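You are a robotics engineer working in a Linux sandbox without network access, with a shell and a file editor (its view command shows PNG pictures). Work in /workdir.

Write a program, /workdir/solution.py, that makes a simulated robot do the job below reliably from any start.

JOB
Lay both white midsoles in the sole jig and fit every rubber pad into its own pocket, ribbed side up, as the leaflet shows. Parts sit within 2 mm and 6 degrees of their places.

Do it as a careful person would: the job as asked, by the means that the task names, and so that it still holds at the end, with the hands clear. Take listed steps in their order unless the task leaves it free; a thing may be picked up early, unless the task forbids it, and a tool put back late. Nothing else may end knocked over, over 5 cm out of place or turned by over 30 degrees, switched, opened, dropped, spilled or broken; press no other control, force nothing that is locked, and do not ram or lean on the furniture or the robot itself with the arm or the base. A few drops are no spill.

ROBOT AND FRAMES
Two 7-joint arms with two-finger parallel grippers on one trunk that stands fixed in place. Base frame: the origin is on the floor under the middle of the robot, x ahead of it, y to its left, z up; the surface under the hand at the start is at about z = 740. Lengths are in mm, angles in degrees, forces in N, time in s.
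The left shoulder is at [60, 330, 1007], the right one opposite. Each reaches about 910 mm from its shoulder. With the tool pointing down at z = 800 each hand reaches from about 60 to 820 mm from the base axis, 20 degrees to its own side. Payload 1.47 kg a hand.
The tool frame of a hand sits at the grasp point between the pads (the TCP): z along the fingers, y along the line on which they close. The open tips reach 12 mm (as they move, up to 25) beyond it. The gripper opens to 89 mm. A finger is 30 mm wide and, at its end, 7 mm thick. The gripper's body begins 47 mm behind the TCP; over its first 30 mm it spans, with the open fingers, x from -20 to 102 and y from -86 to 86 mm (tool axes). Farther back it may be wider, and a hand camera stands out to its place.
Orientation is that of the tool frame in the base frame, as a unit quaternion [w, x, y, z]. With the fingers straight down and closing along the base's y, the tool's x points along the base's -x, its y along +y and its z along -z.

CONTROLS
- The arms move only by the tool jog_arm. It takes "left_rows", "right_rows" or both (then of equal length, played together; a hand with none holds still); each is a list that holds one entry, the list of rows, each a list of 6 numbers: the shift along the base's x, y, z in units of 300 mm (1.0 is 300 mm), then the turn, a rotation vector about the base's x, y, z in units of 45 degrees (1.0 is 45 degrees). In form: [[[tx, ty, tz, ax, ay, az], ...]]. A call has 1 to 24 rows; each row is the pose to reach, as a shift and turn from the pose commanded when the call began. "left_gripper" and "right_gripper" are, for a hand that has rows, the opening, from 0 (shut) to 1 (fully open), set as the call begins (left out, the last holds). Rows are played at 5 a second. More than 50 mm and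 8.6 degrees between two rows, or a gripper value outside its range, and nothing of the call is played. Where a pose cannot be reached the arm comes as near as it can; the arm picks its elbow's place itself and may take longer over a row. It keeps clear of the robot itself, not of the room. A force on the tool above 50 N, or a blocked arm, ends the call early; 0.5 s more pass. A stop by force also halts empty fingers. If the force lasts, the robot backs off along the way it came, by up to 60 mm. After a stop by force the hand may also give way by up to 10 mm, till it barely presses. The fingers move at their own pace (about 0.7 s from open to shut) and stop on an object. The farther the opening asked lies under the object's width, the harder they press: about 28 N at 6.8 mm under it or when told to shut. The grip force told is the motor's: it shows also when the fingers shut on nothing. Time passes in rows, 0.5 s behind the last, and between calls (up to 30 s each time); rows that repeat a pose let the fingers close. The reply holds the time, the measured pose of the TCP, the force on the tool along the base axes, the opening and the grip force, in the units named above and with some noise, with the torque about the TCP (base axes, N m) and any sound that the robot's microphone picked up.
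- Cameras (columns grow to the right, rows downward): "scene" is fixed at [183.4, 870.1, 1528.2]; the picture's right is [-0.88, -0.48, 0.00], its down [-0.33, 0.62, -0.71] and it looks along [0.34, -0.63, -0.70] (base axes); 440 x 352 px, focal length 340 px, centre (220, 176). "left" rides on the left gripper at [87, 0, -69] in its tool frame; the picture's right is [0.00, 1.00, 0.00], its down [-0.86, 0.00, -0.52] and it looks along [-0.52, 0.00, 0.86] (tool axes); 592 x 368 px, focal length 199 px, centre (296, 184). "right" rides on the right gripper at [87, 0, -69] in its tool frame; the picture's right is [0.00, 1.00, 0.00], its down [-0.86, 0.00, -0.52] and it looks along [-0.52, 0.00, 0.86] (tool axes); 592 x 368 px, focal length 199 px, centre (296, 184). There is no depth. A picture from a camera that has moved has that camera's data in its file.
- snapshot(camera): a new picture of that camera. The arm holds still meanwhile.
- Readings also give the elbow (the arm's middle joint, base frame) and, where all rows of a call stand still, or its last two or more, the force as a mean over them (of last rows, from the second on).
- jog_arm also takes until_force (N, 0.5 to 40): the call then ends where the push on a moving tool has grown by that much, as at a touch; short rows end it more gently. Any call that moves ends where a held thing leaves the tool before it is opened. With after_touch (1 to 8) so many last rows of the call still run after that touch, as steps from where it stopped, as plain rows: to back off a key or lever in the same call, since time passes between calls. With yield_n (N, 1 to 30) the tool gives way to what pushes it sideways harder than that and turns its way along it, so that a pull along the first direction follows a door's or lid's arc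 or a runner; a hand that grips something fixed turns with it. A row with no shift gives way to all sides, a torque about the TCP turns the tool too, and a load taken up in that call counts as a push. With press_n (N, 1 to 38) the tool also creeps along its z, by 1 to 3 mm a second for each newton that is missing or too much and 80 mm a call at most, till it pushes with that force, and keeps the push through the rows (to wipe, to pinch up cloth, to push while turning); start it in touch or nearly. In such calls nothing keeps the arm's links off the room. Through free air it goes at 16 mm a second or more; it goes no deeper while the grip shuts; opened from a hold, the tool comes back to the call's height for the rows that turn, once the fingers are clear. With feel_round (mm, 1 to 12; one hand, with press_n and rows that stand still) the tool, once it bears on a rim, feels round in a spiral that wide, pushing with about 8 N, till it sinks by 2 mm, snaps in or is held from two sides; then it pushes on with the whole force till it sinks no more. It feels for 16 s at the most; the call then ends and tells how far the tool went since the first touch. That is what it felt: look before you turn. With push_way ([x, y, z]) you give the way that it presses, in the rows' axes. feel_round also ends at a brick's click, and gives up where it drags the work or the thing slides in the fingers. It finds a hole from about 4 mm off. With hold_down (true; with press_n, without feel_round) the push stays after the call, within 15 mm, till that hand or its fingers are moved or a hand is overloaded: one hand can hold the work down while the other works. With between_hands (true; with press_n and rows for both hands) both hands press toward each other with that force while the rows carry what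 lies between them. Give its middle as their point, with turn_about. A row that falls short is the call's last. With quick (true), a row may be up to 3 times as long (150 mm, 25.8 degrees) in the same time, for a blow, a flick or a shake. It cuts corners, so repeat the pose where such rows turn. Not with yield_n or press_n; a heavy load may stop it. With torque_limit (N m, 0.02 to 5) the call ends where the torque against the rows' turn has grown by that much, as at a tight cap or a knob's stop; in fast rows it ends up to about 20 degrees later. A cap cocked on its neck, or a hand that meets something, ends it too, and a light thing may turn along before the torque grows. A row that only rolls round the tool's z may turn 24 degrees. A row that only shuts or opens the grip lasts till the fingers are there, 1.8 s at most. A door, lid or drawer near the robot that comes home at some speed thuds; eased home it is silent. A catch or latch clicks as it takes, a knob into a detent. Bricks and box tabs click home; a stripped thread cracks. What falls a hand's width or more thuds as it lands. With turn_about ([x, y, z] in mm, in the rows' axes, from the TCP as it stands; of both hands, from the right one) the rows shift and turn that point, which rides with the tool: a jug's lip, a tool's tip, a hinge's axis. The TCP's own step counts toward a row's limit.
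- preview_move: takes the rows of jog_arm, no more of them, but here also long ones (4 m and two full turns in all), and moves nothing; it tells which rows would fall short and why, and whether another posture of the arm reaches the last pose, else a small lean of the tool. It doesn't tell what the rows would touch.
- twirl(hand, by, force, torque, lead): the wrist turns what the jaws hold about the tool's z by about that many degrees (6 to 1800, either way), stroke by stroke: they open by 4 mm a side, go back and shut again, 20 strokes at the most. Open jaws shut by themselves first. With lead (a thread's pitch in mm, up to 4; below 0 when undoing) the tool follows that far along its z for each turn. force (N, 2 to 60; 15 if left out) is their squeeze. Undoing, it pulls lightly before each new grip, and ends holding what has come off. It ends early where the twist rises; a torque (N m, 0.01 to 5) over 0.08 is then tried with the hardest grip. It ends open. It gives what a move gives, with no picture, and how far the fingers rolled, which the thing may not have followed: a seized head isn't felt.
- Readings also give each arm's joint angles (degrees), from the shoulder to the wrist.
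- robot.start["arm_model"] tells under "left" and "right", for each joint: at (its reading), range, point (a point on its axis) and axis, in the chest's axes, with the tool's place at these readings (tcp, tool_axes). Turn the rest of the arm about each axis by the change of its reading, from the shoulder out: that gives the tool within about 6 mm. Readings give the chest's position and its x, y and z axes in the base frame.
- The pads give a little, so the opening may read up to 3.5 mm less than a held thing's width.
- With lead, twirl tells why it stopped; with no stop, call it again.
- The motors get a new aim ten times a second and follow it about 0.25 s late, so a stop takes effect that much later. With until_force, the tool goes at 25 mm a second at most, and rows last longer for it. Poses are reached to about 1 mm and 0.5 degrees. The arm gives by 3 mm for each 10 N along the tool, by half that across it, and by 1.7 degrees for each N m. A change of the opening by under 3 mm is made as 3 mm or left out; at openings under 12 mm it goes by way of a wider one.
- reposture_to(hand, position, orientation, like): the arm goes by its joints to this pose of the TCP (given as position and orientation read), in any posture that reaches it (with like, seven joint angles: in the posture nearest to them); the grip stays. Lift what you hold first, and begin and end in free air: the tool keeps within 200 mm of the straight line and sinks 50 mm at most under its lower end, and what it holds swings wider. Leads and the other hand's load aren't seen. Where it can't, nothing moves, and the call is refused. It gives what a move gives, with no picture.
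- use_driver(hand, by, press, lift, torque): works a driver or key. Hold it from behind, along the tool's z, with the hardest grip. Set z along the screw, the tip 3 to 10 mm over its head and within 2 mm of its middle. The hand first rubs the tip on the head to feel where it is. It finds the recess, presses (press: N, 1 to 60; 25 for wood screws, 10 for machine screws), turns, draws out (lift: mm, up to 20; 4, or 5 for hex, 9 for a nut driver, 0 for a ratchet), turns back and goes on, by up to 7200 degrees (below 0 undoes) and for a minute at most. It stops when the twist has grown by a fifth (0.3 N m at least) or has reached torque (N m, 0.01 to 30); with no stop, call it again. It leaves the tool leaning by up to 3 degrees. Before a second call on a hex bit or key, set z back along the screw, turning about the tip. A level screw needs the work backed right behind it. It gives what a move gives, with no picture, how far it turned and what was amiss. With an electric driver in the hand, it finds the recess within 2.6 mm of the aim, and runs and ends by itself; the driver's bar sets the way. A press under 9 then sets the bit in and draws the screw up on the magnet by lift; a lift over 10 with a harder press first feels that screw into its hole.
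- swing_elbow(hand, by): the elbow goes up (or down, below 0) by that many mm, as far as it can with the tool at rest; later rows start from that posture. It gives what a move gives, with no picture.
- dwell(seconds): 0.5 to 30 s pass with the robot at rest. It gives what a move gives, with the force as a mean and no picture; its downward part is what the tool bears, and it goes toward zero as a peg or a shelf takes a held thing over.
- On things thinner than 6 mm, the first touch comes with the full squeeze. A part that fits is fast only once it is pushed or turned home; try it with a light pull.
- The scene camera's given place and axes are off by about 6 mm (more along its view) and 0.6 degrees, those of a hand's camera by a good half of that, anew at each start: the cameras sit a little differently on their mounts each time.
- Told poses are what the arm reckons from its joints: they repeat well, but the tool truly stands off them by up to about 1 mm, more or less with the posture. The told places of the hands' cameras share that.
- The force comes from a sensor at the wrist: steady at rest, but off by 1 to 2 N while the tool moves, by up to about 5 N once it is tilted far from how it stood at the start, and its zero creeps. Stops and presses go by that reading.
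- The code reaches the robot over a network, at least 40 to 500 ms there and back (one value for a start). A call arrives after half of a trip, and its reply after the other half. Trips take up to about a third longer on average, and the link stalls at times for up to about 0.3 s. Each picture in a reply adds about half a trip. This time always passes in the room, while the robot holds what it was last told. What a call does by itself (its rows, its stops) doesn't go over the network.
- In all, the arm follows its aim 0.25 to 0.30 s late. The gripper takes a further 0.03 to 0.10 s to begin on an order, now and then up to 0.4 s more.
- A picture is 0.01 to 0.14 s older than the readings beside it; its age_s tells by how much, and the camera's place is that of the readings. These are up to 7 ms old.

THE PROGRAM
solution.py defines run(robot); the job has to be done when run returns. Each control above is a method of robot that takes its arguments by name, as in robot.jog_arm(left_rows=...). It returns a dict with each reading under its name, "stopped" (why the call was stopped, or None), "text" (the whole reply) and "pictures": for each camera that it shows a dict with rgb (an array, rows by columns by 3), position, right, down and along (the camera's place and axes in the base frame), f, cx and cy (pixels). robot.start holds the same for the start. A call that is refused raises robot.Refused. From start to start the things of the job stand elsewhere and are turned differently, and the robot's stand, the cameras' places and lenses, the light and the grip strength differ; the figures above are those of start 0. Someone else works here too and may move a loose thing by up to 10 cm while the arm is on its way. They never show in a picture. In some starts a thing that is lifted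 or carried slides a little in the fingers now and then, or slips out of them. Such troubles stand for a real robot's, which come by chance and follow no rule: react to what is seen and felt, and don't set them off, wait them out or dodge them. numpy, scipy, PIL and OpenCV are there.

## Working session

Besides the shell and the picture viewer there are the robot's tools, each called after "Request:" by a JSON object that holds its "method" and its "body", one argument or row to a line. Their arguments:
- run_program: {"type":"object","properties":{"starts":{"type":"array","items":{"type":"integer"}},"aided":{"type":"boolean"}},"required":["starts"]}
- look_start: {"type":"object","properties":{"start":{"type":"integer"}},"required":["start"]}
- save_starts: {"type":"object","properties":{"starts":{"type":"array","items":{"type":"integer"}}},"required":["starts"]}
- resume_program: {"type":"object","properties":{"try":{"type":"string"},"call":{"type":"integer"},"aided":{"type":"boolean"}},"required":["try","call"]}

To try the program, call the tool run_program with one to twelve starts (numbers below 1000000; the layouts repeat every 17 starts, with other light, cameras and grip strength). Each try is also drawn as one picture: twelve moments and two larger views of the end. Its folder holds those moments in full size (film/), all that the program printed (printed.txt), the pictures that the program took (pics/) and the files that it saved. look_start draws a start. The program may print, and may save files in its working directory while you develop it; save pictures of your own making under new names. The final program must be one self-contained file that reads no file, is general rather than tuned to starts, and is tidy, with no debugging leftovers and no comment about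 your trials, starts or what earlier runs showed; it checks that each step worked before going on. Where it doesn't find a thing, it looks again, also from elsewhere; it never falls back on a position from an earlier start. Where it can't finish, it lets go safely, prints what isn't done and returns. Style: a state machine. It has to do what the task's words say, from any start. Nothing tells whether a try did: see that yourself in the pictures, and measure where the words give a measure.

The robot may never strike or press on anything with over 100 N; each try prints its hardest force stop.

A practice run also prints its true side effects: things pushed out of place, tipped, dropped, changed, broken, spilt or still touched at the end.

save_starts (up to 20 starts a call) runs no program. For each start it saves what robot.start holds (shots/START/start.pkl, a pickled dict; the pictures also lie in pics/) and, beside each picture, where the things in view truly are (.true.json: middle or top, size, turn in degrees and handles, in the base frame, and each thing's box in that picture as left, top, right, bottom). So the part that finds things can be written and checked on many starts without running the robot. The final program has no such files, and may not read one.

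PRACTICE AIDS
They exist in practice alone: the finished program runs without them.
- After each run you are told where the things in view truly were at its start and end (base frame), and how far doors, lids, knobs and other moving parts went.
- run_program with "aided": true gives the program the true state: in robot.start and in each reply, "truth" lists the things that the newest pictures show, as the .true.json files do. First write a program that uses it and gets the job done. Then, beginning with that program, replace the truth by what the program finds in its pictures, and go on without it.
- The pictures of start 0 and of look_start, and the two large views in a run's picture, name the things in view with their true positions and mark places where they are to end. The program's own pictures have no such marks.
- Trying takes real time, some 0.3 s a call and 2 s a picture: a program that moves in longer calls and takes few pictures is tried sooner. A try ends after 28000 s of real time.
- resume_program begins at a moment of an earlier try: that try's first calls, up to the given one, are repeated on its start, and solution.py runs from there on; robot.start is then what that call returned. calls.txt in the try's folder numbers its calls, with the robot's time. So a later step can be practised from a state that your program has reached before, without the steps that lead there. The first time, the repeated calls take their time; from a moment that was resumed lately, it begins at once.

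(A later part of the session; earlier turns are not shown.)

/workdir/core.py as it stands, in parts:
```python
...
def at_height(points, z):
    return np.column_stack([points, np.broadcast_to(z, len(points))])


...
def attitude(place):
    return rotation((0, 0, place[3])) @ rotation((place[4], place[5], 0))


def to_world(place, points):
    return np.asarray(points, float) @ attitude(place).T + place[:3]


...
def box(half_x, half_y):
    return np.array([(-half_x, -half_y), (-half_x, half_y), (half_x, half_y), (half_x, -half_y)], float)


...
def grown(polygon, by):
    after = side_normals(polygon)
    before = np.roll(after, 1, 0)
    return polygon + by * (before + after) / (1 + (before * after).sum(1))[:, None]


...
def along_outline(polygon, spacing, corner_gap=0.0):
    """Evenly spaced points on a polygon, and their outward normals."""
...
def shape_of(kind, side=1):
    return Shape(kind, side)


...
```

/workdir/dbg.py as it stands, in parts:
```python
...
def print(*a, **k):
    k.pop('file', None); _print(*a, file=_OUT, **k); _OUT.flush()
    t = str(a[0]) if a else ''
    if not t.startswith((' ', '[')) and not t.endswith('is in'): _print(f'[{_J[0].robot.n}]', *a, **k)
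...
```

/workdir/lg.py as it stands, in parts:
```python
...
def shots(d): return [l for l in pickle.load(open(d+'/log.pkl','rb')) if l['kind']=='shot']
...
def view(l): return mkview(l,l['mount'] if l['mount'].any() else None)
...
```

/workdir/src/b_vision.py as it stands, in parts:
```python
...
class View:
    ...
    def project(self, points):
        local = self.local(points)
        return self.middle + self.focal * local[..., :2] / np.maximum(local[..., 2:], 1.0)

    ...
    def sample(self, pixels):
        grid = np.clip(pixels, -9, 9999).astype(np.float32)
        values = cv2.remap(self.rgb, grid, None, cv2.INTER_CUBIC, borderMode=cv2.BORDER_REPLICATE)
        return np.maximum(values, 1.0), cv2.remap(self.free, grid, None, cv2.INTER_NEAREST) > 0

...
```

```bash
cd /workdir && cat src/f_plan.py && cat dbg.py && cat build.py
```

```text
# ---------------------------------------------------------------- planning a move

SEAT_DEPTHS = {'sole': 12.0, 'flex': 3.3}  # how far down the fingers reach; a pad's pocket leaves them 4.5
PAD_SEAT_DEPTH, FIRM_DEPTH = 4.5, 8.0
SHIFT_COST = 3.0

Plan = namedtuple('Plan', 'hold goal side')  # side is None where the part is only shifted on the table


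class Hold(namedtuple('Hold', 'arm shape grip flip pitch depth')):
    """A way to take a part: flip turns the hand round, pitch leans it about the line on which the fingers close."""

    @property
    def opening(self):
        return min(self.grip.width + 12, FULL_OPENING)

    def pose(self, place):
        yaw = place[3] + self.grip.line - 90 + self.flip
        pose = Pose(np.zeros(3), yaw, self.pitch * heading(yaw))
        face = pose.world(FINGER_FACE + (0, 0, tip_length(self.grip.width)))
        lowest = face[:, 2].min()
        middle = face[face[:, 2] < lowest + self.depth, :2].mean(0)
        xy = place[:2] + turned(self.grip.point, place[3]) - middle
        return self.arm.unwound(pose.moved(*xy, place[2] + self.shape.height - self.depth - lowest))


class Load:
    """A part as it sits between the fingers."""

    def __init__(self, shape, place, pose):
        self.shape = shape
        self.origin, self.axes = (place[:3] - pose.xyz) @ pose.axes, pose.axes.T @ attitude(place)
        self.points = (shape.solid(place) - pose.xyz) @ pose.axes

    def place(self, pose):
        return place_from(pose.world(self.origin), pose.axes @ self.axes)

    def pose(self, place, tilt):
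        axes = rotation((tilt[1], -tilt[0], 0)) @ attitude(place) @ self.axes.T
        return pose_from(place[:3] - axes @ self.origin, axes, 0.0)


def workable(room, arm, pose, opening, load=NO_LOAD, spare=0.0):
    """Whether the hand can take this pose, and come straight down to it."""
    return all(min(arm.slack(at)) >= spare and room.clear(at, opening, load)
               for at in (pose, room.lifted(pose, opening, load)))


def putting_pose(room, arm, load, place, opening, spare=0.0):
    """The pose that brings the load to a place, and by how much the load has to tilt for the arm to reach."""
    for tilt in (0, 1.5, 3, 4.5, 6, 8, 10):
        pose = arm.unwound(load.pose(place, tilt * heading(arm.outward(place))))
        if workable(room, arm, pose, opening, load.points, spare):
            return pose, tilt
    return None, np.inf


def picking_cost(room, thing, hold):
    pose = hold.pose(thing.place)
    if not workable(room, hold.arm, pose, hold.opening, spare=3):
        return np.inf
    on_table = thing.place[2] < room.table + 3
    squeeze = max(0.0, 3 - room.finger_gap(pose, hold.opening, thing)) if on_table else 0.0
    return 2.0 * thing.failed_grips[hold.grip.line] + 0.8 * squeeze


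def seatings(room, arms, thing):
    """The holds with which a part can go into a seat, the easiest first: (cost, plan)."""
    shape, found = thing.shape, []
    sides = room.open_sides(thing.kind) if thing.kind in ALIKE else [thing.side]
    for side, arm, flip, pitch in product(sides, arms, (0, 180), (0, -8, 8, -16, 16, -24, 24)):
        hold = Hold(arm, shape, shape.grips[0], flip, pitch, SEAT_DEPTHS.get(thing.kind, PAD_SEAT_DEPTH))
        seat = room.seat(thing.kind, side)
        pose, tilt = putting_pose(room, arm, Load(shape, seat, hold.pose(seat)), seat, hold.opening, spare=3)
        if pose is not None:
            winding = abs(arm.side * (pose.yaw - arm.outward(seat)) - 180)
            cost = (0.3 * abs(pitch) + tilt) * (2 if thing.kind == 'flex' else 1)
            found.append((cost + 0.004 * apart(thing.place, seat)[0] + 0.003 * winding, Plan(hold, seat, side)))
    return sorted(found, key=lambda option: option[0])


def shifting_goal(room, hold, place, thing, then=None):
    """A free place near by where a part in this hold can be laid, to be taken up again with another."""
    spots = room.free_spots(hold.shape.radius + 24, thing)
    for spot in spots[np.argsort(np.linalg.norm(spots - place[:2], axis=1))]:
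        for turn in (0, -25, 25, -50, 50):
            goal = flat_place(spot, room.table, place[3] + hold.arm.outward(spot) - hold.arm.outward(place) + turn)
            if all(workable(room, way.arm, way.pose(goal), way.opening, spare=15) for way in (then, hold) if way):
                return goal
    return None


def plan_move(room, arms, thing):
    """Takes a part straight to its seat if it lies well for that, or else to a place where it does."""
    options = seatings(room, arms, thing)
    if not options:
        return None
    cost, direct = min(((cost + picking_cost(room, thing, plan.hold), plan) for cost, plan in options),
                       key=lambda option: option[0])
    if thing.place[2] > room.table + 3:
        cost = np.inf
    if cost <= options[0][0] + SHIFT_COST:
        return direct
    shape, shifts = thing.shape, []
    depth = SEAT_DEPTHS['sole'] if thing.kind == 'sole' else FIRM_DEPTH
    for pitch in range(0, 56, 5):
        for arm, grip, flip, sign in product(arms, shape.grips, (0, 180), (-1, 1)[:1 + (pitch > 0)]):
            hold = Hold(arm, shape, grip, flip, sign * pitch, depth)
            extra = 0.1 * pitch + (0 if grip is shape.grips[0] else 1 + 0.02 * grip.width + 0.15 * grip.skew)
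            shifts.append((extra + picking_cost(room, thing, hold), hold))
        if min(option[0] for option in shifts) < 0.1 * pitch:
            break
    for effort, hold in sorted(shifts, key=lambda option: option[0])[:6]:
        goal = shifting_goal(room, hold, thing.place, thing, options[0][1].hold) if effort < np.inf else None
        if goal is not None:
            return Plan(hold, goal, None)
    return direct if cost < np.inf else None


# ---- development harness
import pickle, sys, time, traceback
_LOG = []
_fit_edges = fit_edges
def _r(x, n=1): return np.round(x, n).tolist()
def fit_edges(views, edges, start, *a, **k):
    f = _fit_edges(views, edges, start, *a, **k)
    who = sys._getframe(1).f_code.co_name
    if who in ('fit_beds', 'refit_sole', 'grip', 'aim', 'verify', 'approach', 'held_place', 'seated_place'):
        print('     fit', who, 'q', round(f.quality, 2), 'n', f.count, 'mis', round(f.misfit, 2), 'd', _r(f.place - np.array(start)))
        _LOG.append(dict(kind='fit', who=who, state=_J[0].state, part=_J[0].thing and _J[0].thing.kind, fit=tuple(f), start=np.array(start), shot=_J[0].shots - 1))
    return f
_J = [None]
class Spy:
    def __init__(s, robot): s.r = robot; s.start = robot.start; s.last = robot.start; s.Refused = robot.Refused; s.n = 0
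    def __getattr__(s, name):
        def call(**k):
            r = getattr(s.r, name)(**k); s.n += 1; j = _J[0]
            if name == 'snapshot':
                j.shots += 1; a = j.arm
                if j.shots == 1: print('     keys', list(r))
                if j.state in ('grip', 'aim', 'check', 'recover', 'search') and j.thing and r.get('truth'):
                    at = j.load.place(a.pose) if j.load else j.thing.place
                    ts = [t for t in r['truth'] if j.thing.kind in t['name'] and 'jig' not in t['name']]
                    if ts:
                        t = min(ts, key=lambda t: np.linalg.norm(np.array(t['centre']) - at[:3]))
                        print('     truth', t['name'], 'off', _r(np.array(t['centre']) - at[:3] - (0, 0, j.thing.shape.height / 2)), 'tilt', t['tilt'], 'z', t['foot_top_z'])
                _LOG.append(dict(kind='shot', state=j.state, hand=k['camera'], pic=r['pictures'][k['camera']], mount=a.mount, call=s.n, told=(a.pose.world(a.eye), a.lens @ a.pose.axes.T), truth=r.get('truth'),
                                 reply={q: v for q, v in a.reply.items() if q not in ('pictures', 'truth', 'text', 'arm_model')},
                                 thing=j.thing and (j.thing.kind, j.thing.side, j.thing.place.copy()), load=j.load and j.load.place(a.pose),
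                                 jig=j.room.jig, soles=dict(j.room.soles), fitted=set(j.room.fitted), side=j.plan and j.plan.side, table=j.room.table))
            else:
                s.last = r
                if r['stopped'] and 'until_force' not in k: print('     STOP', name, r['stopped'])
                if 'until_force' in k:
                    h = j.arm.name; print('     touch', _r(r[h + '_position'], 2), 'f', _r(r[h + '_wrist_force']), 'w', r[h + '_gripper_width'], '' if r['stopped'] else 'NONE')
                if name != 'jog_arm': print('     ', name)
            return r
        return call
def _wrap_state(name):
    f = getattr(Job, name)
    def g(self):
        self.state = name
        extra = ''
        if name == 'approach':
            h = self.plan.hold; extra = f'{self.thing.kind} {self.thing.side} at {_r(self.thing.place[:4])} {h.arm.name} line {h.grip.line} flip {h.flip} pitch {h.pitch} -> {self.plan.side} {_r(self.plan.goal[:4])}'
        if name == 'insert':
            seat = self.room.seat(self.thing.kind, self.plan.side); p, t = putting_pose(self.room, self.arm, self.load, seat, self.arm.opening)
            extra = f'want {p and _r(p.xyz, 2)} tilt {t} w {self.arm.opening}'
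        if name == 'choose' and self.tries.get('said') != self.tries['surveys', None]:
            self.tries['said'] = self.tries['surveys', None]
            extra = f'table {self.room.table:.2f} jig {self.room.jig is not None and _r(self.room.jig[:4])} leaflet {self.room.leaflet is not None and _r(self.room.leaflet[:4])} ' + str([(t.kind, round(float(t.score), 1), _r(t.place[:2], 0)) for t in self.room.loose])
        print(f'[{self.robot.n} t={self.robot.last["t"]:.0f}] {name} {extra}')
        return f(self)
    g.__name__ = name
    setattr(Job, name, g)
for _n in 'start survey calibrate take_stock choose locate gauge_bed search approach grip carry lay_down aim insert check recover inspect finish turn_over'.split():
    if hasattr(Job, _n): _wrap_state(_n)
_print = print
_OUT = None
def print(*a, **k):
    k.pop('file', None); _print(*a, file=_OUT, **k); _OUT.flush()
    t = str(a[0]) if a else ''
    if not t.startswith((' ', '[')) and not t.endswith('is in'): _print(f'[{_J[0].robot.n}]', *a, **k)
def run(robot):
    global _OUT; _OUT = open('full.txt', 'w')
    j = Job(Spy(robot)); j.shots = 0; _J[0] = j
    try: j.run()
    except Exception: print(traceback.format_exc())
    pickle.dump(_LOG, open('log.pkl', 'wb'))
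import sys,glob
parts=sorted(glob.glob('/workdir/src/[a-h]_*.py'))
core=''.join(open(p).read() for p in parts)
open('/workdir/core.py','w').write(core)
if len(sys.argv)>1:
    extra=''.join(open(p).read() for p in sys.argv[1:] if p!='final')
    open('/workdir/solution.py','w').write(core+extra)
```

```bash
cd /workdir && sed -n 1,290p src/g_job.py
```

```text
# ---------------------------------------------------------------- the job

SURVEY_SPOTS, SURVEY_HEIGHT = ((660, 100), (690, 420), (420, 420), (400, 100)), 295.0
PARKING_SPOT, PARKING_HEIGHT = (480.0, 470.0), 210.0
NUDGES = ((0, 0), (1.3, 0), (-1.3, 0), (0, 1.2), (0, -1.2))
PADS = ORDER[1:]
LIMITS = {'surveys': 8, 'calibrations': 5, 'inspections': 4, 'setbacks': 50, 'goes at one kind of part': 24}


class Setback(Exception):
    """A step has not worked, but the job can go on."""


class GiveUp(Exception):
    """The job cannot be finished."""


class Job:
    """The state machine: each state is a method that returns the next one.

    survey > calibrate > take_stock > choose > locate > approach > grip > carry > aim > insert > check > choose ...
    A part that lies badly for its seat goes from carry to lay_down and is taken up anew. A setback leads to recover.
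    When all parts are in, choose > inspect > finish.
    """

    def __init__(self, robot):
        self.robot, self.room = robot, Room()
        self.arms = [Arm(robot, name) for name in ('left', 'right')]
        self.arm, self.parked, self.uncalibrated = self.arms[0], set(), list(self.arms)
        self.survey_views, self.decoys, self.tries = [], [], Counter()
        self.thing = self.plan = self.load = None
        self.grip_width, self.survey_due = 0.0, True

    def run(self):
        state = self.start
        while state:
            try:
                state = state()
            except (Setback, self.robot.Refused) as trouble:
                print(f'{state.__name__}: {trouble}')
                state = self.recover
            except GiveUp as trouble:
                print(f'Giving up: {trouble}')
                state = self.finish

    def count(self, what, of=None):
        self.tries[what, of] += 1
        if self.tries[what, of] > LIMITS[what]:
            raise GiveUp(f'too many {what}')
        return self.tries[what, of]

    # ------------------------------------------------------------ moving and looking

    @property
    def carried(self):
        return self.load.points if self.load else NO_LOAD

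    def move(self, *goals, opening=None):
        why = self.arm.move(*goals, opening=opening)
        if why:
            raise Setback(f'the {self.arm.name} hand stopped on its way ({why})')

    def rise(self):
        self.move(self.room.lifted(self.arm.aim, self.arm.opening, self.carried))

    def travel(self, goal, opening=None):
        arm = self.arm
        self.parked.discard(arm)
        if arm.swivel > 70 and not arm.wound_up:
            arm.raise_elbow()
        way = self.room.route(arm, goal, max(arm.opening, opening or 0), self.carried)
        if way is None:
            raise Setback(f'no way for the {arm.name} hand')
        self.move(*way, opening=opening)

    def park(self):
        arm = self.arm
        if arm not in self.parked:
            spot = np.r_[np.multiply(PARKING_SPOT, (1, arm.side)), self.room.table + PARKING_HEIGHT]
            turn = np.clip(arm.side * (arm.aim.yaw - arm.outward(spot)), 40, 320)
            self.travel(upright(spot, arm.outward(spot) + arm.side * turn))
            if arm.wound_up:
                arm.reposture()
            self.parked.add(arm)

    def use(self, arm):
        """Makes this the working arm; the other one gets out of its way."""
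        for self.arm in sorted(self.arms, key=lambda other: other is arm):
            if self.arm is not arm or arm.wound_up:
                self.park()

    def look_at(self, target, height, ahead, arms=None, about_yaw=None):
        """A picture of the target by the hand that sees it best."""
        options = []
        for arm in arms or self.arms:
            yaws = arm.outward(target) + arm.side * np.arange(30, 331, 30)
            pose, cost = self.room.sight(arm, target, height, ahead,
                                         [yaw for yaw in yaws if about_yaw is None or abs(wrap(yaw - about_yaw)) < 62])
            options.append((cost + (0 if arm is self.arm else 25), arm, pose))
        _, arm, pose = min(options, key=lambda option: option[0])
        if pose is None:
            raise Setback('no hand can get a view')
        self.use(arm)
        self.travel(pose, FULL_OPENING)
        return arm.look()

    def feel_down(self, pose, beyond, force):
        """Lowers the hand onto something that it should meet at about this pose."""
        if not self.arm.touch(pose.moved(z=-beyond), force):
            raise Setback('nothing was felt where something should be')

    def feel_height(self, xy, z, force):
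        """The height of a surface, felt with the shut fingers."""
        arm = self.arm
        poses = (Pose(np.r_[xy, z], arm.aim.yaw, lean * heading(arm.outward(xy))) for lean in range(0, 31, 3))
        poses = (pose.moved(*(pose.xyz - pose.world((0, 0, tip_length(0))))[:2], pose.overhang(0)) for pose in poses)
        pose = next((pose for pose in poses if workable(self.room, arm, pose, 0)), None)
        if pose is None:
            raise Setback('a surface to be felt is out of reach')
        self.travel(self.room.lifted(pose.moved(z=7), 0), 0)
        self.move(pose.moved(z=7))
        self.feel_down(pose, 8, force)
        height = arm.pose.xyz[2] - arm.pose.overhang(0)
        self.rise()
        return height

    def fit_beds(self, view):
        """The jig's place, by the lines around its empty beds."""
        lines = [shape_of('jig').lines[side] for side in self.room.open_sides('sole')]
        return fit_edges([view], lines, self.room.jig, (3, 3, 0, 2, 0, 0), (6, 3, 1.5))

    def refit_sole(self, view, side):
        """Measures a midsole in the jig anew; tells whether it is still where it was."""
        sole = shape_of('sole', side)
        edges = [sole.rim, *(lip for kind, lip in sole.lips.items() if (kind, side) not in self.room.fitted)]
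        fit = fit_edges([view], edges, self.room.soles[side], (2, 2, 0, 1, 0, 0), (3.5, 2, 1.5))
        if fit.quality > 0.6:
            self.room.soles[side] = fit.place
        return fit.quality > 0.6

    # ------------------------------------------------------------ getting to know the table

    def start(self):
        for self.arm in self.arms:
            self.move(self.arm.aim.at_z(max(self.arm.aim.xyz[2], self.room.table + SURVEY_HEIGHT)))
        return self.survey

    def survey(self):
        """Pictures of the whole table from above, each time from somewhat other spots; finds leaflet and jig."""
        room, again = self.room, self.count('surveys') - 1
        aside = 35 * min(again, 1) * heading(135 * again)
        self.survey_views = []
        for arm in self.arms:
            self.use(arm)
            self.move(arm.aim.at_z(max(arm.aim.xyz[2], room.table + SURVEY_HEIGHT)))
            for spot in np.roll(SURVEY_SPOTS, 1, 0):
                xyz = np.r_[(spot + aside) * (1, arm.side), room.table + SURVEY_HEIGHT]
                self.travel(upright(xyz, arm.outward(xyz) + arm.side * 25), FULL_OPENING)
                self.survey_views.append((arm, arm.look()))
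        self.place_leaflet()
        self.place_jig()
        self.survey_due = False
        return self.calibrate

    def place_leaflet(self):
        place, score = find_leaflet([view for _, view in self.survey_views if view.eye[0] > 480], self.room.table)
        if score > 0.4:
            self.room.leaflet = place

    def place_jig(self):
        room = self.room
        shape, yaws = shape_of('jig'), range(0, 360, 4)
        if room.soles:
            shape, yaws = shape_of('plate'), room.jig[3] + np.arange(-42, 43, 3)
        for _, view in sorted(self.survey_views, key=lambda pair: abs(pair[1].eye[1])):
            fit = find_part(view, shape, sheet_before(view, room.table + JIG_HEIGHT, 2.5), yaws)
            if fit.quality > 0.7 and fit.count > 150:
                room.jig = flat_place(fit.place, room.table, fit.place[3])
                room.soles = {side: room.seat('sole', side) for side in room.soles}
                return
        raise Setback('the jig is not to be seen')

    def calibrate(self):
        """Finds how one hand's camera sits on its mount, with the empty jig as the gauge."""
        if not self.uncalibrated:
            return self.take_stock
        self.count('calibrations')
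        room, arm, jig = self.room, self.uncalibrated[-1], shape_of('jig')
        self.use(arm)
        views, places = [], []
        for turn in (40, 130, 230, 320):
            middle = room.jig[:3] + (0, 0, JIG_HEIGHT)
            pose, _ = room.sight(arm, middle, 190, 60, [arm.outward(middle) + arm.side * turn])
            if pose is not None:
                self.travel(pose, FULL_OPENING)
                views.append(arm.look())
                places.append(fit_edges(views[-1:], jig.edges, room.jig, (9, 9, 6, 4, 0.7, 0.7), (12, 6, 3, 2, 1.5)))
        self.survey_due = True
        if len(views) < 3 or min(fit.quality for fit in places) < 0.7:
            raise Setback('the jig is not where it was seen')
        places = [fit.place for fit in places]
        _, room.jig, gap = calibrate_mount(views, places, room.table)
        if gap > 0.45:
            raise Setback('the pictures of the jig do not agree')
        table = self.feel_height(shifted(room.jig, (0, -17), 0)[:2], room.table + JIG_HEIGHT + 5, 2) - JIG_HEIGHT
        if abs(table - room.table) > 8:
            raise Setback('the jig is not where it was seen')
        room.table = table if len(self.uncalibrated) == 2 else (table + room.table) / 2
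        arm.mount, room.jig, _ = calibrate_mount(views, places, table)
        room.jig[2], self.survey_due = room.table, False
        self.uncalibrated.pop()
        return self.calibrate

    def take_stock(self):
        """Finds the loose midsoles and pads in the survey's pictures."""
        room, views = self.room, [view for _, view in self.survey_views]
        for arm, view in self.survey_views:
            view.eye, view.axes = view.camera(arm.mount)
        self.place_leaflet()
        for view in views:
            room.hide_fitted(view, PADS)
            if room.leaflet is not None:
                view.hide(room.leaflet_solid(), 3)
        room.loose = []
        for side in room.open_sides('sole'):
            fits = (find_part(view, shape_of('sole', side), sheet_before(view, room.table + SOLE_HEIGHT, 2.5),
                              range(0, 360, 5)) for view in sorted(views, key=lambda view: abs(view.eye[1])))
            fit = next((fit for fit in fits if fit.quality > 0.78 and fit.count > 250), None)
            if fit:
                room.loose.append(Thing('sole', flat_place(fit.place, room.table, fit.place[3]), side=side))
        taken = [shape_of('jig').footprint(room.jig), *(thing.footprint for thing in room.loose)]
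        pads = gather_pads([blob for view in views for blob in
                            pad_blobs(view, sheet_before(view, room.table + 6, 2.0), taken)], room.table)
        for pad in pads:
            xy = pad.place[None, :2]
            pad.score *= np.exp(-max(0.0, apart(pad.place, room.jig)[0] - 440) / 45) * (xy[0, 0] > 210)
            pad.score *= 0.3 ** sum(gap_outside(outline, xy)[0] < 12 for outline in taken)
            pad.score *= 0.3 ** sum(kind == pad.kind and apart(place, pad.place)[0] < 25 for kind, place in self.decoys)
        for kind in PADS:
            best = sorted((pad for pad in pads if pad.kind == kind and pad.score > 0.03), key=lambda pad: -pad.score)
            room.loose += best[:len(room.open_sides(kind))]
        return self.choose

    # ------------------------------------------------------------ one part

    def choose(self):
        """Takes the next part in the leaflet's order."""
        if self.survey_due:
            return self.survey
        kind = next((kind for kind in ORDER if self.room.open_sides(kind)), None)
        if kind is None:
            return self.inspect
        things = [thing for thing in self.room.loose if thing.kind == kind]
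        if not things:
            return self.survey
        self.count('goes at one kind of part', kind)
        if self.thing not in things:
            self.thing = things[0]
        return self.locate

    def locate(self):
        """Looks at the part from near by and plans its move."""
        thing = self.thing
        found = self.locate_sole() if thing.kind == 'sole' else self.locate_pad()
        if not found:
            self.decoys.append((thing.kind, thing.place))
            self.survey_due = True
            raise Setback(f'no {thing.kind} where one was expected')
        self.plan = plan_move(self.room, self.arms, thing)
        if self.plan is None:
            self.survey_due = True
            raise Setback(f'no way to take the {thing.kind}')
        return self.gauge_bed if thing.kind == 'sole' and self.plan.side else self.approach

    def gauge_bed(self):
        """Measures a midsole's bed with the hand that will bring it, since the midsole will hide it."""
        hold, seat, room = self.plan.hold, self.plan.goal, self.room
        view = self.look_at(seat[:3], 165, 55, [hold.arm], hold.pose(seat).yaw)
        room.hide_fitted(view, ORDER)
        fit = self.fit_beds(view)
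        if fit.quality < 0.7:
            self.survey_due = True
            raise Setback('the jig is no longer where it was')
        room.jig = fit.place
        return self.approach

    def locate_sole(self):
        thing, top = self.thing, self.thing.place[:3] + (0, 0, SOLE_HEIGHT)
```

```bash
cd /workdir && sed -n 290,540p src/g_job.py; cat lg.py viz.py dev.py t15.py t16.py | head -150
```

```text
        thing, top = self.thing, self.thing.place[:3] + (0, 0, SOLE_HEIGHT)
        fit = find_part(self.look_at(top, 170, 65), thing.shape, Sheet(top, 220, top[2], 2.0), range(0, 360, 5))
        if fit.quality > 0.78:
            thing.place = flat_place(fit.place, self.room.table, fit.place[3])
        return fit.quality > 0.78

    def locate_pad(self):
        """Tells which of the pair it is and which way it points, from more than one side if that is a close call."""
        thing, room = self.thing, self.room
        misfits, fits, yaw = Counter(), {}, None
        for _ in range(3):
            view = self.look_at(thing.place[:3] + (0, 0, PAD_HEIGHT), 120, 20, about_yaw=yaw)
            room.hide_fitted(view, PADS)
            readings, ribs = identify_pad(view, thing.kind, thing.place[:2], thing.place[2])
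            if ribs < 0.015 or readings[0][1].quality < 0.6:
                break
            yaw = self.arm.aim.yaw + 135
            for side, fit in readings:
                key = next((key for key in fits if key[0] == side and abs(wrap(key[1] - fit.place[3])) < 90),
                           (side, fit.place[3]))
                misfits[key] += fit.misfit
                fits[key] = min(fit, fits.get(key, fit), key=lambda one: one.misfit)
            first, second = sorted(misfits.values())[:2]
            if second - first > 0.09:
                break
        sides = room.open_sides(thing.kind) if thing.kind not in ALIKE else SIDES
        key = min((key for key in fits if key[0] in sides), key=misfits.get, default=None)
        if key is None or fits[key].quality < 0.65:
            return False
        thing.side, thing.place = key[0], fits[key].place
        for other in room.loose:
            if other.side is None and apart(other.place, thing.place)[0] < 95:
                (side, fit), *_ = identify_pad(view, other.kind, other.place[:2], other.place[2])[0]
                if fit.quality > 0.8 and fit.count > 120:
                    other.side, other.place = side, fit.place
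        return True

    def approach(self):
        """Brings the open fingers over the part and makes sure that it is still there."""
        thing, hold = self.thing, self.plan.hold
        self.use(hold.arm)
        self.travel(self.room.lifted(hold.pose(thing.place).moved(z=20), hold.opening), hold.opening)
        view = self.arm.look()
        self.room.hide_fitted(view, PADS)
        fit = fit_edges([view], thing.shape.edges, thing.place, (2, 2, 0, 2, 0, 0), (3.5, 2, 1.2))
        shift, turn = apart(fit.place, thing.place)
        if fit.quality < 0.55 or shift > 4 or turn > 6:
            raise Setback(f'the {thing.kind} is no longer where it was')
        thing.place = fit.place
        return self.grip

    def grip(self):
        """Feels for the table beside the part, shuts the fingers at the right height and sees how the part sits."""
        thing, hold, arm = self.thing, self.plan.hold, self.arm
        thing.failed_grips[hold.grip.line] += 1
        pose = hold.pose(thing.place)
        down = pose.at_z(thing.place[2] + pose.overhang(arm.opening))
        self.move(self.room.lifted(pose, arm.opening), down.moved(z=thing.shape.height + 4))
        arm.touch(down.moved(z=-3), 2)
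        ground = arm.pose.xyz[2] - arm.pose.overhang(arm.opening)
        if ground > thing.place[2] + thing.shape.height - 3.5:
            raise Setback(f'the fingers have no room beside the {thing.kind}')
        place = flat_place(thing.place, ground if abs(ground - thing.place[2]) < 2.5 else thing.place[2], thing.place[3])
        pose = hold.pose(place)
        self.move(pose.at_z(max(pose.xyz[2], ground + pose.overhang(hold.grip.width) + 0.5)))
        arm.set_opening(0)
        self.grip_width = arm.opening
        seating = self.plan.side is not None
        if abs(self.grip_width + 1.5 - hold.grip.width) > (2.5 if seating else 0.4 * hold.grip.width):
            self.let_go()
            raise Setback(f'the {thing.kind} is not between the fingers as it should be')
        across = heading(arm.pose.yaw + 90)
        place[:2] += across * (across @ (arm.pose.xyz - pose.xyz)[:2])
        if seating:
            fit = fit_edges([arm.look()], thing.shape.edges, place, (1.5, 1.5, 0, 2, 0, 0), (2.5, 1.5, 1))
            if fit.quality < 0.5:
                self.let_go()
                raise Setback(f'the {thing.kind} does not show between the fingers')
            place = fit.place
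        self.load = Load(thing.shape, place, arm.pose)
        thing.failed_grips.clear()
        return self.carry

    def let_go(self):
        self.arm.set_opening(max(self.arm.opening + 7, self.plan.hold.opening if self.load is None else 0))
        self.load = None
        self.rise()

    def check_grip(self):
        if abs(self.arm.opening - self.grip_width) > (2 if self.plan.side is not None else 0.5 * self.grip_width):
            raise Setback(f'the grip on the {self.thing.kind} has changed')

    def putting_pose(self, place):
        pose, _ = putting_pose(self.room, self.arm, self.load, place, self.arm.opening)
        if pose is None:
            raise Setback(f'the place for the {self.thing.kind} is out of reach')
        return pose

    def carry(self):
        self.rise()
        self.check_grip()
        goal = self.plan.goal if self.plan.side is None else self.room.seat(self.thing.kind, self.plan.side)
        self.travel(self.room.lifted(self.putting_pose(goal), self.arm.opening, self.carried))
        self.check_grip()
        return self.lay_down if self.plan.side is None else self.aim

    def lay_down(self):
        """Puts the part on the table."""
        thing, arm, goal = self.thing, self.arm, self.plan.goal
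        pose = self.putting_pose(goal)
        self.move(pose.moved(z=SOLE_HEIGHT + 4))
        arm.touch(pose.moved(z=-6), 3)
        place = self.load.place(arm.pose)
        if place[2] > self.room.table + 6.5:
            self.room.blocked_spots.append(goal[:2])
            raise Setback('something lies in the way')
        self.check_grip()
        thing.place = flat_place(place, self.room.table, place[3])
        self.let_go()
        return self.choose

    def aim(self):
        """Sees the part in the fingers and its seat below it in one picture."""
        thing, arm, room = self.thing, self.arm, self.room
        view, place = arm.look(), self.load.place(arm.pose)
        fit = fit_edges([view], thing.shape.edges, place, (2, 2, 0, 2, 0, 0), (2.5, 1.5, 1))
        shift, turn = apart(fit.place, place)
        if fit.quality < 0.4 or shift > 1.0 or turn > 2.5:
            raise Setback(f'the {thing.kind} has slid in the fingers')
        view.hide(thing.shape.solid(place))
        room.hide_fitted(view, PADS)
        if room.soles:
            unmoved = self.refit_sole(view, -self.plan.side if thing.kind == 'sole' else self.plan.side)
        else:
            fit = self.fit_beds(view)
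            unmoved = fit.quality > 0.6 and apart(fit.place, room.jig)[0] < 3
        if not unmoved:
            self.survey_due = True
            raise Setback('the jig is no longer where it was')
        return self.insert

    def insert(self):
        """Lowers the part until it meets something; if that is too high up, tries again a little to the side."""
        thing, arm = self.thing, self.arm
        seat = self.room.seat(thing.kind, self.plan.side)
        pose = self.putting_pose(seat)
        corner = seat[2] - pose.world(self.carried)[:, 2].min()
        entry = corner + (PIN_HEIGHT if thing.kind == 'sole' else POCKET_DEPTH)
        under_fingers = {'sole': 0.0, 'flex': PAD_HEIGHT}.get(thing.kind, POCKET_DEPTH)
        home = max(corner, seat[2] + under_fingers - pose.xyz[2] + pose.overhang(arm.opening + 1.5))
        for nudge in NUDGES:
            at = pose.moved(*turned(nudge, pose.yaw))
            self.move(arm.aim.at_z(max(arm.aim.xyz[2], at.xyz[2] + entry + 3)), at.moved(z=entry + 3))
            self.feel_down(at, 4, 5)
            self.check_grip()
            if arm.pose.xyz[2] - pose.xyz[2] < home + min(2.2, (entry - home) / 2):
                thing.place = self.load.place(arm.pose)
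                self.let_go()
                return self.check
        raise Setback(f'the {thing.kind} does not go into its seat')

    def check(self):
        """Sees whether the part lies in its seat."""
        thing, room, side = self.thing, self.room, self.plan.side
        if thing.kind == 'sole':
            room.soles[side] = room.seat('sole', side)
        room.fitted.add((thing.kind, side))
        room.loose.remove(thing)
        if thing.kind == 'flex':
            self.press(thing.kind, side)
        self.move(self.arm.aim.moved(z=15), opening=70)
        self.verify(self.arm.look(), thing.kind, side)
        print(f'{thing.kind} {side:+d} is in')
        return self.choose

    def press(self, kind, side):
        """Presses on a pad; tells whether its top lies as low as it should."""
        seat = self.room.seat(kind, side)
        point = shifted(seat, shape_of(kind, side).grips[0].point, PAD_HEIGHT)
        return self.feel_height(point[:2], point[2], 8) < point[2] + 1.5

    def verify(self, view, kind, side):
        room, shape = self.room, shape_of(kind, side)
        bare = copy(view)
        room.hide_fitted(bare, PADS)
        seen = self.refit_sole(bare, side)
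        if kind == 'sole':
            place = room.soles[side]
        else:
            room.hide_fitted(view, PADS, but=(kind, side))
            fit = fit_edges([view], [shape.rim._replace(foot=POCKET_DEPTH)], room.seat(kind, side),
                            (2, 2, 0, 3, 0, 0), (2.5, 1.5, 1))
            place, seen = fit.place, seen and fit.quality > 0.5
        shift, turn = apart(place, room.seat(kind, side))
        print('   verify', kind, side, seen, round(shift, 2), round(turn, 1))

    # ------------------------------------------------------------ trouble, and the end

    def recover(self):
        """Gets the hand up, and whatever it holds back onto the table."""
        self.count('setbacks')
        arm, thing = self.arm, self.thing
        if self.load:
            arm.set_opening(0)
            place = self.load.place(arm.pose)
            if arm.opening < 6:
                thing.place, self.load = flat_place(place, self.room.table, place[3]), None
        self.rise()
        if not self.load:
            return self.choose
        self.grip_width = arm.opening
        goal = shifting_goal(self.room, self.plan.hold, place, thing)
        if goal is None:
            raise GiveUp(f'no free place for the {thing.kind}')
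        self.plan = Plan(self.plan.hold, goal, None)
        return self.carry

    def inspect(self):
        """Looks over both soles from above."""
        self.count('inspections')
        for side in SIDES:
            view = self.look_at(self.room.soles[side][:3] + (0, 0, SOLE_HEIGHT), 150, 55)
            for kind in ORDER:
                self.verify(copy(view), kind, side)
        return self.finish

    def finish(self):
        """Lets go of anything held, parks both hands and tells what is left undone."""
        for self.arm in (self.arm, *self.arms):
            try:
                if self.load:
                    self.arm.touch(self.arm.aim.at_z(self.room.table), 3)
                    self.let_go()
                self.park()
            except (Setback, self.robot.Refused) as trouble:
                print(f'finish: {trouble}')
        undone = [f'{kind} {side:+d}' for kind in ORDER for side in self.room.open_sides(kind)]
        print('Not done: ' + ', '.join(undone) if undone else 'All parts are in their places.')


def run(robot):
    Job(robot).run()
from viz import *
np.set_printoptions(linewidth=200,suppress=True,precision=2)
def shots(d): return [l for l in pickle.load(open(d+'/log.pkl','rb')) if l['kind']=='shot']
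def fits(d): return [l for l in pickle.load(open(d+'/log.pkl','rb')) if l['kind']=='fit']
def view(l): return mkview(l,l['mount'] if l['mount'].any() else None)
def big(v,k=2.2,gain=1.3): return cv2.resize(np.clip(v.rgb*gain*(0.6+0.4*v.free[...,None]),0,255).astype(np.uint8),None,fx=k,fy=k,interpolation=cv2.INTER_CUBIC)
from core import *
import dev
def overlay(v,edges,place,reach=2.2,k=5,half=55,gain=1.5):
    c=np.round(v.project(to_world(place,[[0,0,5]]))[0]).astype(int)
    M=np.array([[k,0,-(c[0]-half)*k],[0,k,-(c[1]-half)*k]],float)
    im=cv2.warpAffine(np.clip(v.rgb*gain*(0.6+0.4*v.free[...,None]),0,255).astype(np.uint8),M,(2*half*k,2*half*k),flags=cv2.INTER_CUBIC)
    for e in edges:
        pts,pix,ac,w,*_=v.trace([e],place,reach)
        for a,b,ww in zip(v.project(to_world(place,pts)),pix,w):
            A=tuple(np.round(M@[*a,1]).astype(int).tolist());B=tuple(np.round(M@[*b,1]).astype(int).tolist())
            cv2.line(im,A,B,(255,255,0) if ww>.3 else (255,0,255),1); cv2.circle(im,A,1,(0,255,0),-1)
    return im
import pickle,glob
REC=['runs/010_start1']+sorted(glob.glob('runs/011_start*'),key=lambda s:int(s.split('start')[1]))
def load(d): return pickle.load(open(d+'/log.pkl','rb'))
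def mkview(l,mount=None):
    h=l['hand']; r=l['reply']; p=l['pic']
    v=View(p,l.get('told') or (np.array(p['position']),Rotation.from_matrix([p['right'],p['down'],p['along']]).as_matrix()),np.zeros(6) if mount is None else mount)
    R=Rotation.from_quat(np.roll(r[h+'_orientation'],-1)).as_matrix()
    for s in (*finger_solids(r[h+'_gripper_width']),PALM): v.hide(s@R.T+r[h+'_position'],7 if mount is None else 1)
    return v
import numpy as np, cv2, pickle
from PIL import Image
def cam(pic):
    return np.array(pic['position'],float), np.array([pic['right'],pic['down'],pic['along']],float)
def proj(pic,P):
    c,A=cam(pic); q=(np.asarray(P,float)-c)@A.T
    return np.stack([pic['cx']+pic['f']*q[...,0]/q[...,2],pic['cy']+pic['f']*q[...,1]/q[...,2]],-1)
def ortho(pic,c,yaw,z,w,h,res,off=-0.5):
    """u to the right = local x, up = local y"""
    u=(np.arange(int(w/res))+.5)*res-w/2; v=h/2-(np.arange(int(h/res))+.5)*res
    U,V=np.meshgrid(u,v); a=np.radians(yaw)
    P=np.stack([c[0]+U*np.cos(a)-V*np.sin(a),c[1]+U*np.sin(a)+V*np.cos(a),0*U+z],-1)
    px=(proj(pic,P)+off).astype(np.float32)
    return cv2.remap(pic['rgb'],px[...,0],px[...,1],cv2.INTER_CUBIC)
def grid(ims,n):
    h=max(i.shape[0] for i in ims); w=max(i.shape[1] for i in ims)
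    W=np.zeros((h*((len(ims)+n-1)//n),w*n,3),np.uint8)
    for k,i in enumerate(ims): W[(k//n)*h:(k//n)*h+i.shape[0],(k%n)*w:(k%n)*w+i.shape[1]]=i
    return W
def save(im,name='m1.png'): Image.fromarray(im).save(name)
from scipy.spatial.transform import Rotation as Rot
def corrected(pic,d):
    c,A=cam(pic); p=dict(pic); A2=Rot.from_rotvec(np.radians(d[3:])).as_matrix()@A
    p['position']=c+d[:3]@A; p['right'],p['down'],p['along']=A2
    return p
def load15():
    L=pickle.load(open('runs/005_start15/log.pkl','rb'));T=pickle.load(open('runs/005_start15/T.pkl','rb'))
    Q,D,K=pickle.load(open('jig_outline.pkl','rb'))
    for l in L: l['pic']=corrected(l['pic'],D[l['hand']])
    return L,T,Q
from lg import *
import sys
ims=[]
for a in sys.argv[1:]:
    d,c=a.split(':'); l=[l for l in shots('runs/'+d) if l['call']>=int(c)][0]; print(d,l['call'],l['state'])
    ims.append(cv2.resize(np.clip(view(l).rgb*1.2,0,255).astype(np.uint8),None,fx=1.3,fy=1.3,interpolation=cv2.INTER_CUBIC))
dev.save(dev.grid(ims,2))
from lg import *
import sys
last={}
for l in shots('runs/'+sys.argv[1]):
    for t in l['truth'] or []:
        if sys.argv[2] in t['name']:
            k=(t['name'],tuple(t['centre']),t['tilt'])
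            if k not in last and l['load'] is None: last[k]=1; print(l['call'],l['state'],k,t['yaw'])
```

```bash
cd /workdir && cat > t22.py <<'EOF'
from lg import *
import glob
for d in sorted(glob.glob('runs/015_start*')):
    L=[l for l in shots(d) if l['state'] in('inspect','check','aim') and len(l['soles'])==2]
    out={}
    for l in L[-12:]:
        v=view(l); jig=l['jig']; T=l['table']
        def med(P):
            c,ok=v.sample(v.project(np.asarray(P,float))[None]); c=c[0][ok[0]]
            return np.median(c,0) if len(c)>4 else None
        ring=along_outline(box(135,145),5)[0]
        tab=med(to_world(jig,at_height(ring,0)))
        if tab is None: continue
        def add(k,P):
            m=med(P) if len(P)>4 else None
            if m is not None: out.setdefault(k,[]).append(m/tab)
        add('plate',to_world(jig,at_height(along_outline(box(109,119),5)[0],12)))
        def wall(k,poly,place,z):
            p,n=along_outline(poly,2); W=to_world(place,at_height(p,z)); N=at_height(n,0)@attitude(place).T
            dv=v.eye-W; f=(dv*N).sum(1)/np.linalg.norm(dv,axis=1)>0.45
            add(k,W[f])
        wall('platewall',box(115,125),jig,6)
        for s,pl in l['soles'].items():
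            sh=shape_of('sole',s)
            add('sole',to_world(pl,at_height(along_outline(grown(sh.outline,-2.3),3)[0],18)))
            wall('solewall',sh.outline,pl,9)
    print(d,' '.join(f'{k} {np.round(np.median(x,0),2)}' for k,x in out.items()),'table',tab)
EOF
python t22.py | cut -c1-220; python t15.py 015_start2:400 015_start5:400 015_start0:420 015_start6:300 | head
```

```text
runs/015_start0 plate [0.52 0.58 0.63] sole [1.15 1.1  1.04] solewall [0.56 0.54 0.5 ] table [114.15 120.44 115.08]
runs/015_start2 plate [0.5  0.55 0.62] sole [1.11 1.07 1.02] solewall [0.46 0.44 0.42] table [124.09 126.69 119.85]
runs/015_start3 plate [0.58 0.61 0.67] sole [1.12 1.07 1.02] solewall [0.38 0.37 0.34] table [128.29 128.96 125.03]
runs/015_start4 plate [0.5  0.57 0.64] sole [1.21 1.16 1.1 ] solewall [0.58 0.57 0.54] table [95.98 95.28 92.11]
runs/015_start5 plate [0.49 0.54 0.62] sole [1.14 1.08 1.04] solewall [0.72 0.7  0.68] table [109.67 115.96 113.17]
runs/015_start6 plate [0.52 0.55 0.63] sole [1.1  1.06 1.01] solewall [0.51 0.49 0.46] table [100.43 107.79 110.11]
015_start2 407 check
015_start5 406 checkTraceback (most recent call last):
  File "/workdir/t15.py", line 5, in <module>
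    d,c=a.split(':'); l=[l for l in shots('runs/'+d) if l['call']>=int(c)][0]; print(d,l['call'],l['state'])
                        ~~~~~~~~~~~~~~~~~~~~~~~~~~~~~~~~~~~~~~~~~~~~~~~~~~^^^
IndexError: list index out of range
```

View /workdir/m1.png

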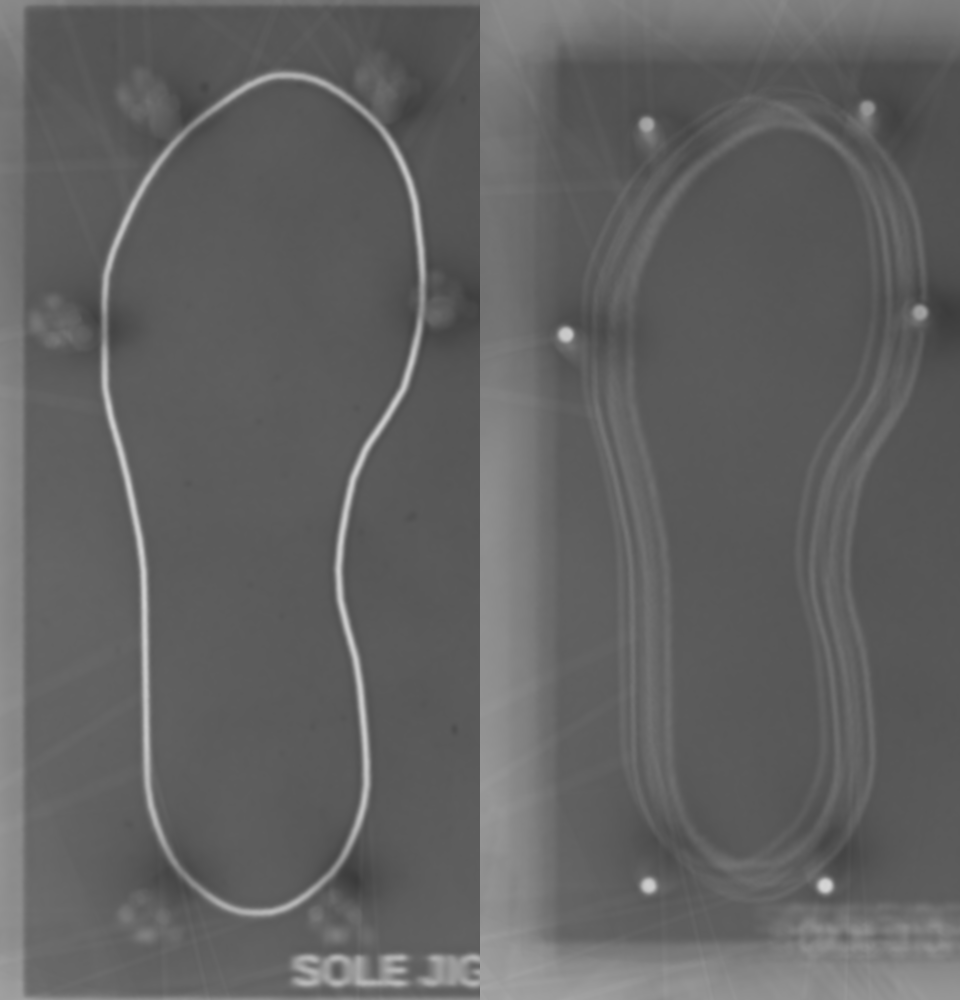

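```bash
cd /workdir && python t15.py 015_start2:400 015_start5:300 015_start0:220 015_start6:300 2>&1| head
```

```text
015_start2 407 check
015_start5 302 check
015_start0 228 check
015_start6 301 approach
```

View /workdir/m1.png

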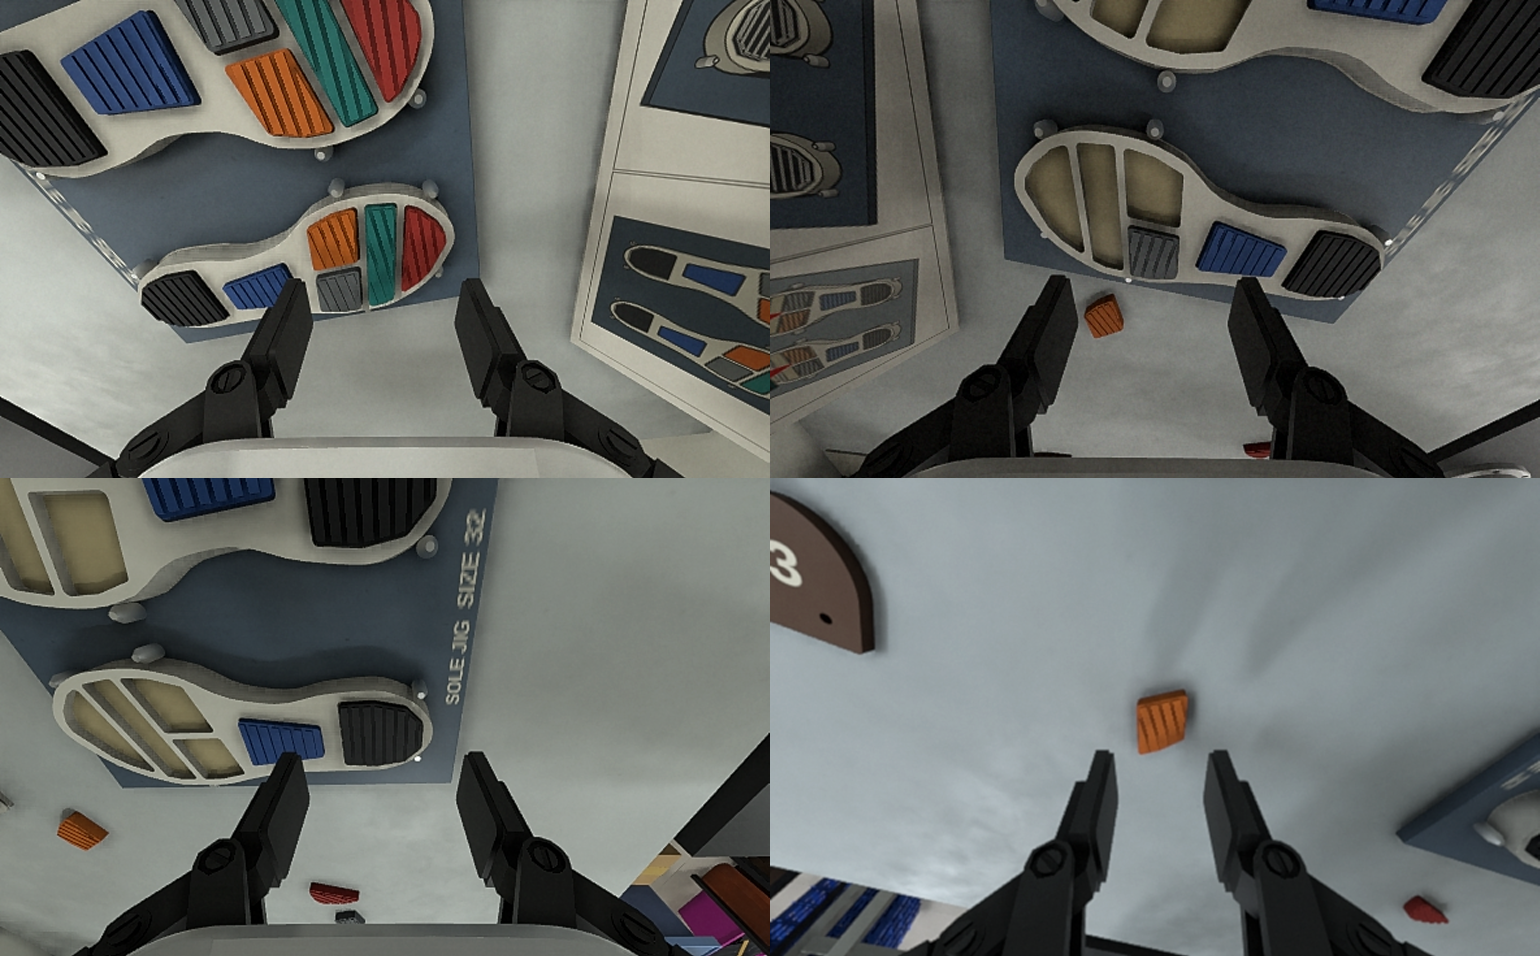

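```bash
cd /workdir && grep -n -B4 "not there" runs/015_start*/full.txt | cut -c1-200 | head -40; ls runs/015_start3; head -5 runs/015_start3/calls.txt | cut -c1-200
```

```text
runs/015_start0/full.txt-228-locate: no outer where one was expected
runs/015_start0/full.txt-229-[350 t=690] recover 
runs/015_start0/full.txt-230-[351 t=691] choose 
runs/015_start0/full.txt-231-[351 t=691] survey 
runs/015_start0/full.txt:232:survey: the left hand stopped on its way (not there)
--
runs/015_start3/full.txt-276-[388 t=710] lay_down 
runs/015_start3/full.txt-277-     touch [618.9, -249.2, 769.6] f [0.1, 0.3, 0.0] w 26.0 
runs/015_start3/full.txt-278-[392 t=718] choose 
runs/015_start3/full.txt-279-[392 t=718] survey 
runs/015_start3/full.txt:280:survey: the left hand stopped on its way (not there)
--
runs/015_start4/full.txt-522-[672 t=1175] calibrate 
runs/015_start4/full.txt-523-[672 t=1175] take_stock 
runs/015_start4/full.txt-524-[672 t=1175] choose table 740.26 jig [66.7, 636.5, 740.3, 270.9] leaflet [761.5, -12.5, 740.3, -97.0] []
runs/015_start4/full.txt-525-[672 t=1175] survey 
runs/015_start4/full.txt:526:survey: the left hand stopped on its way (not there)
calls.txt
film
film.png
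full.txt
log.pkl
pics
printed.txt
solution.py
1 1.0 s jog_arm
2 2.0 s jog_arm
3 5.4 s jog_arm
4 6.4 s jog_arm
5 8.6 s jog_arm
```

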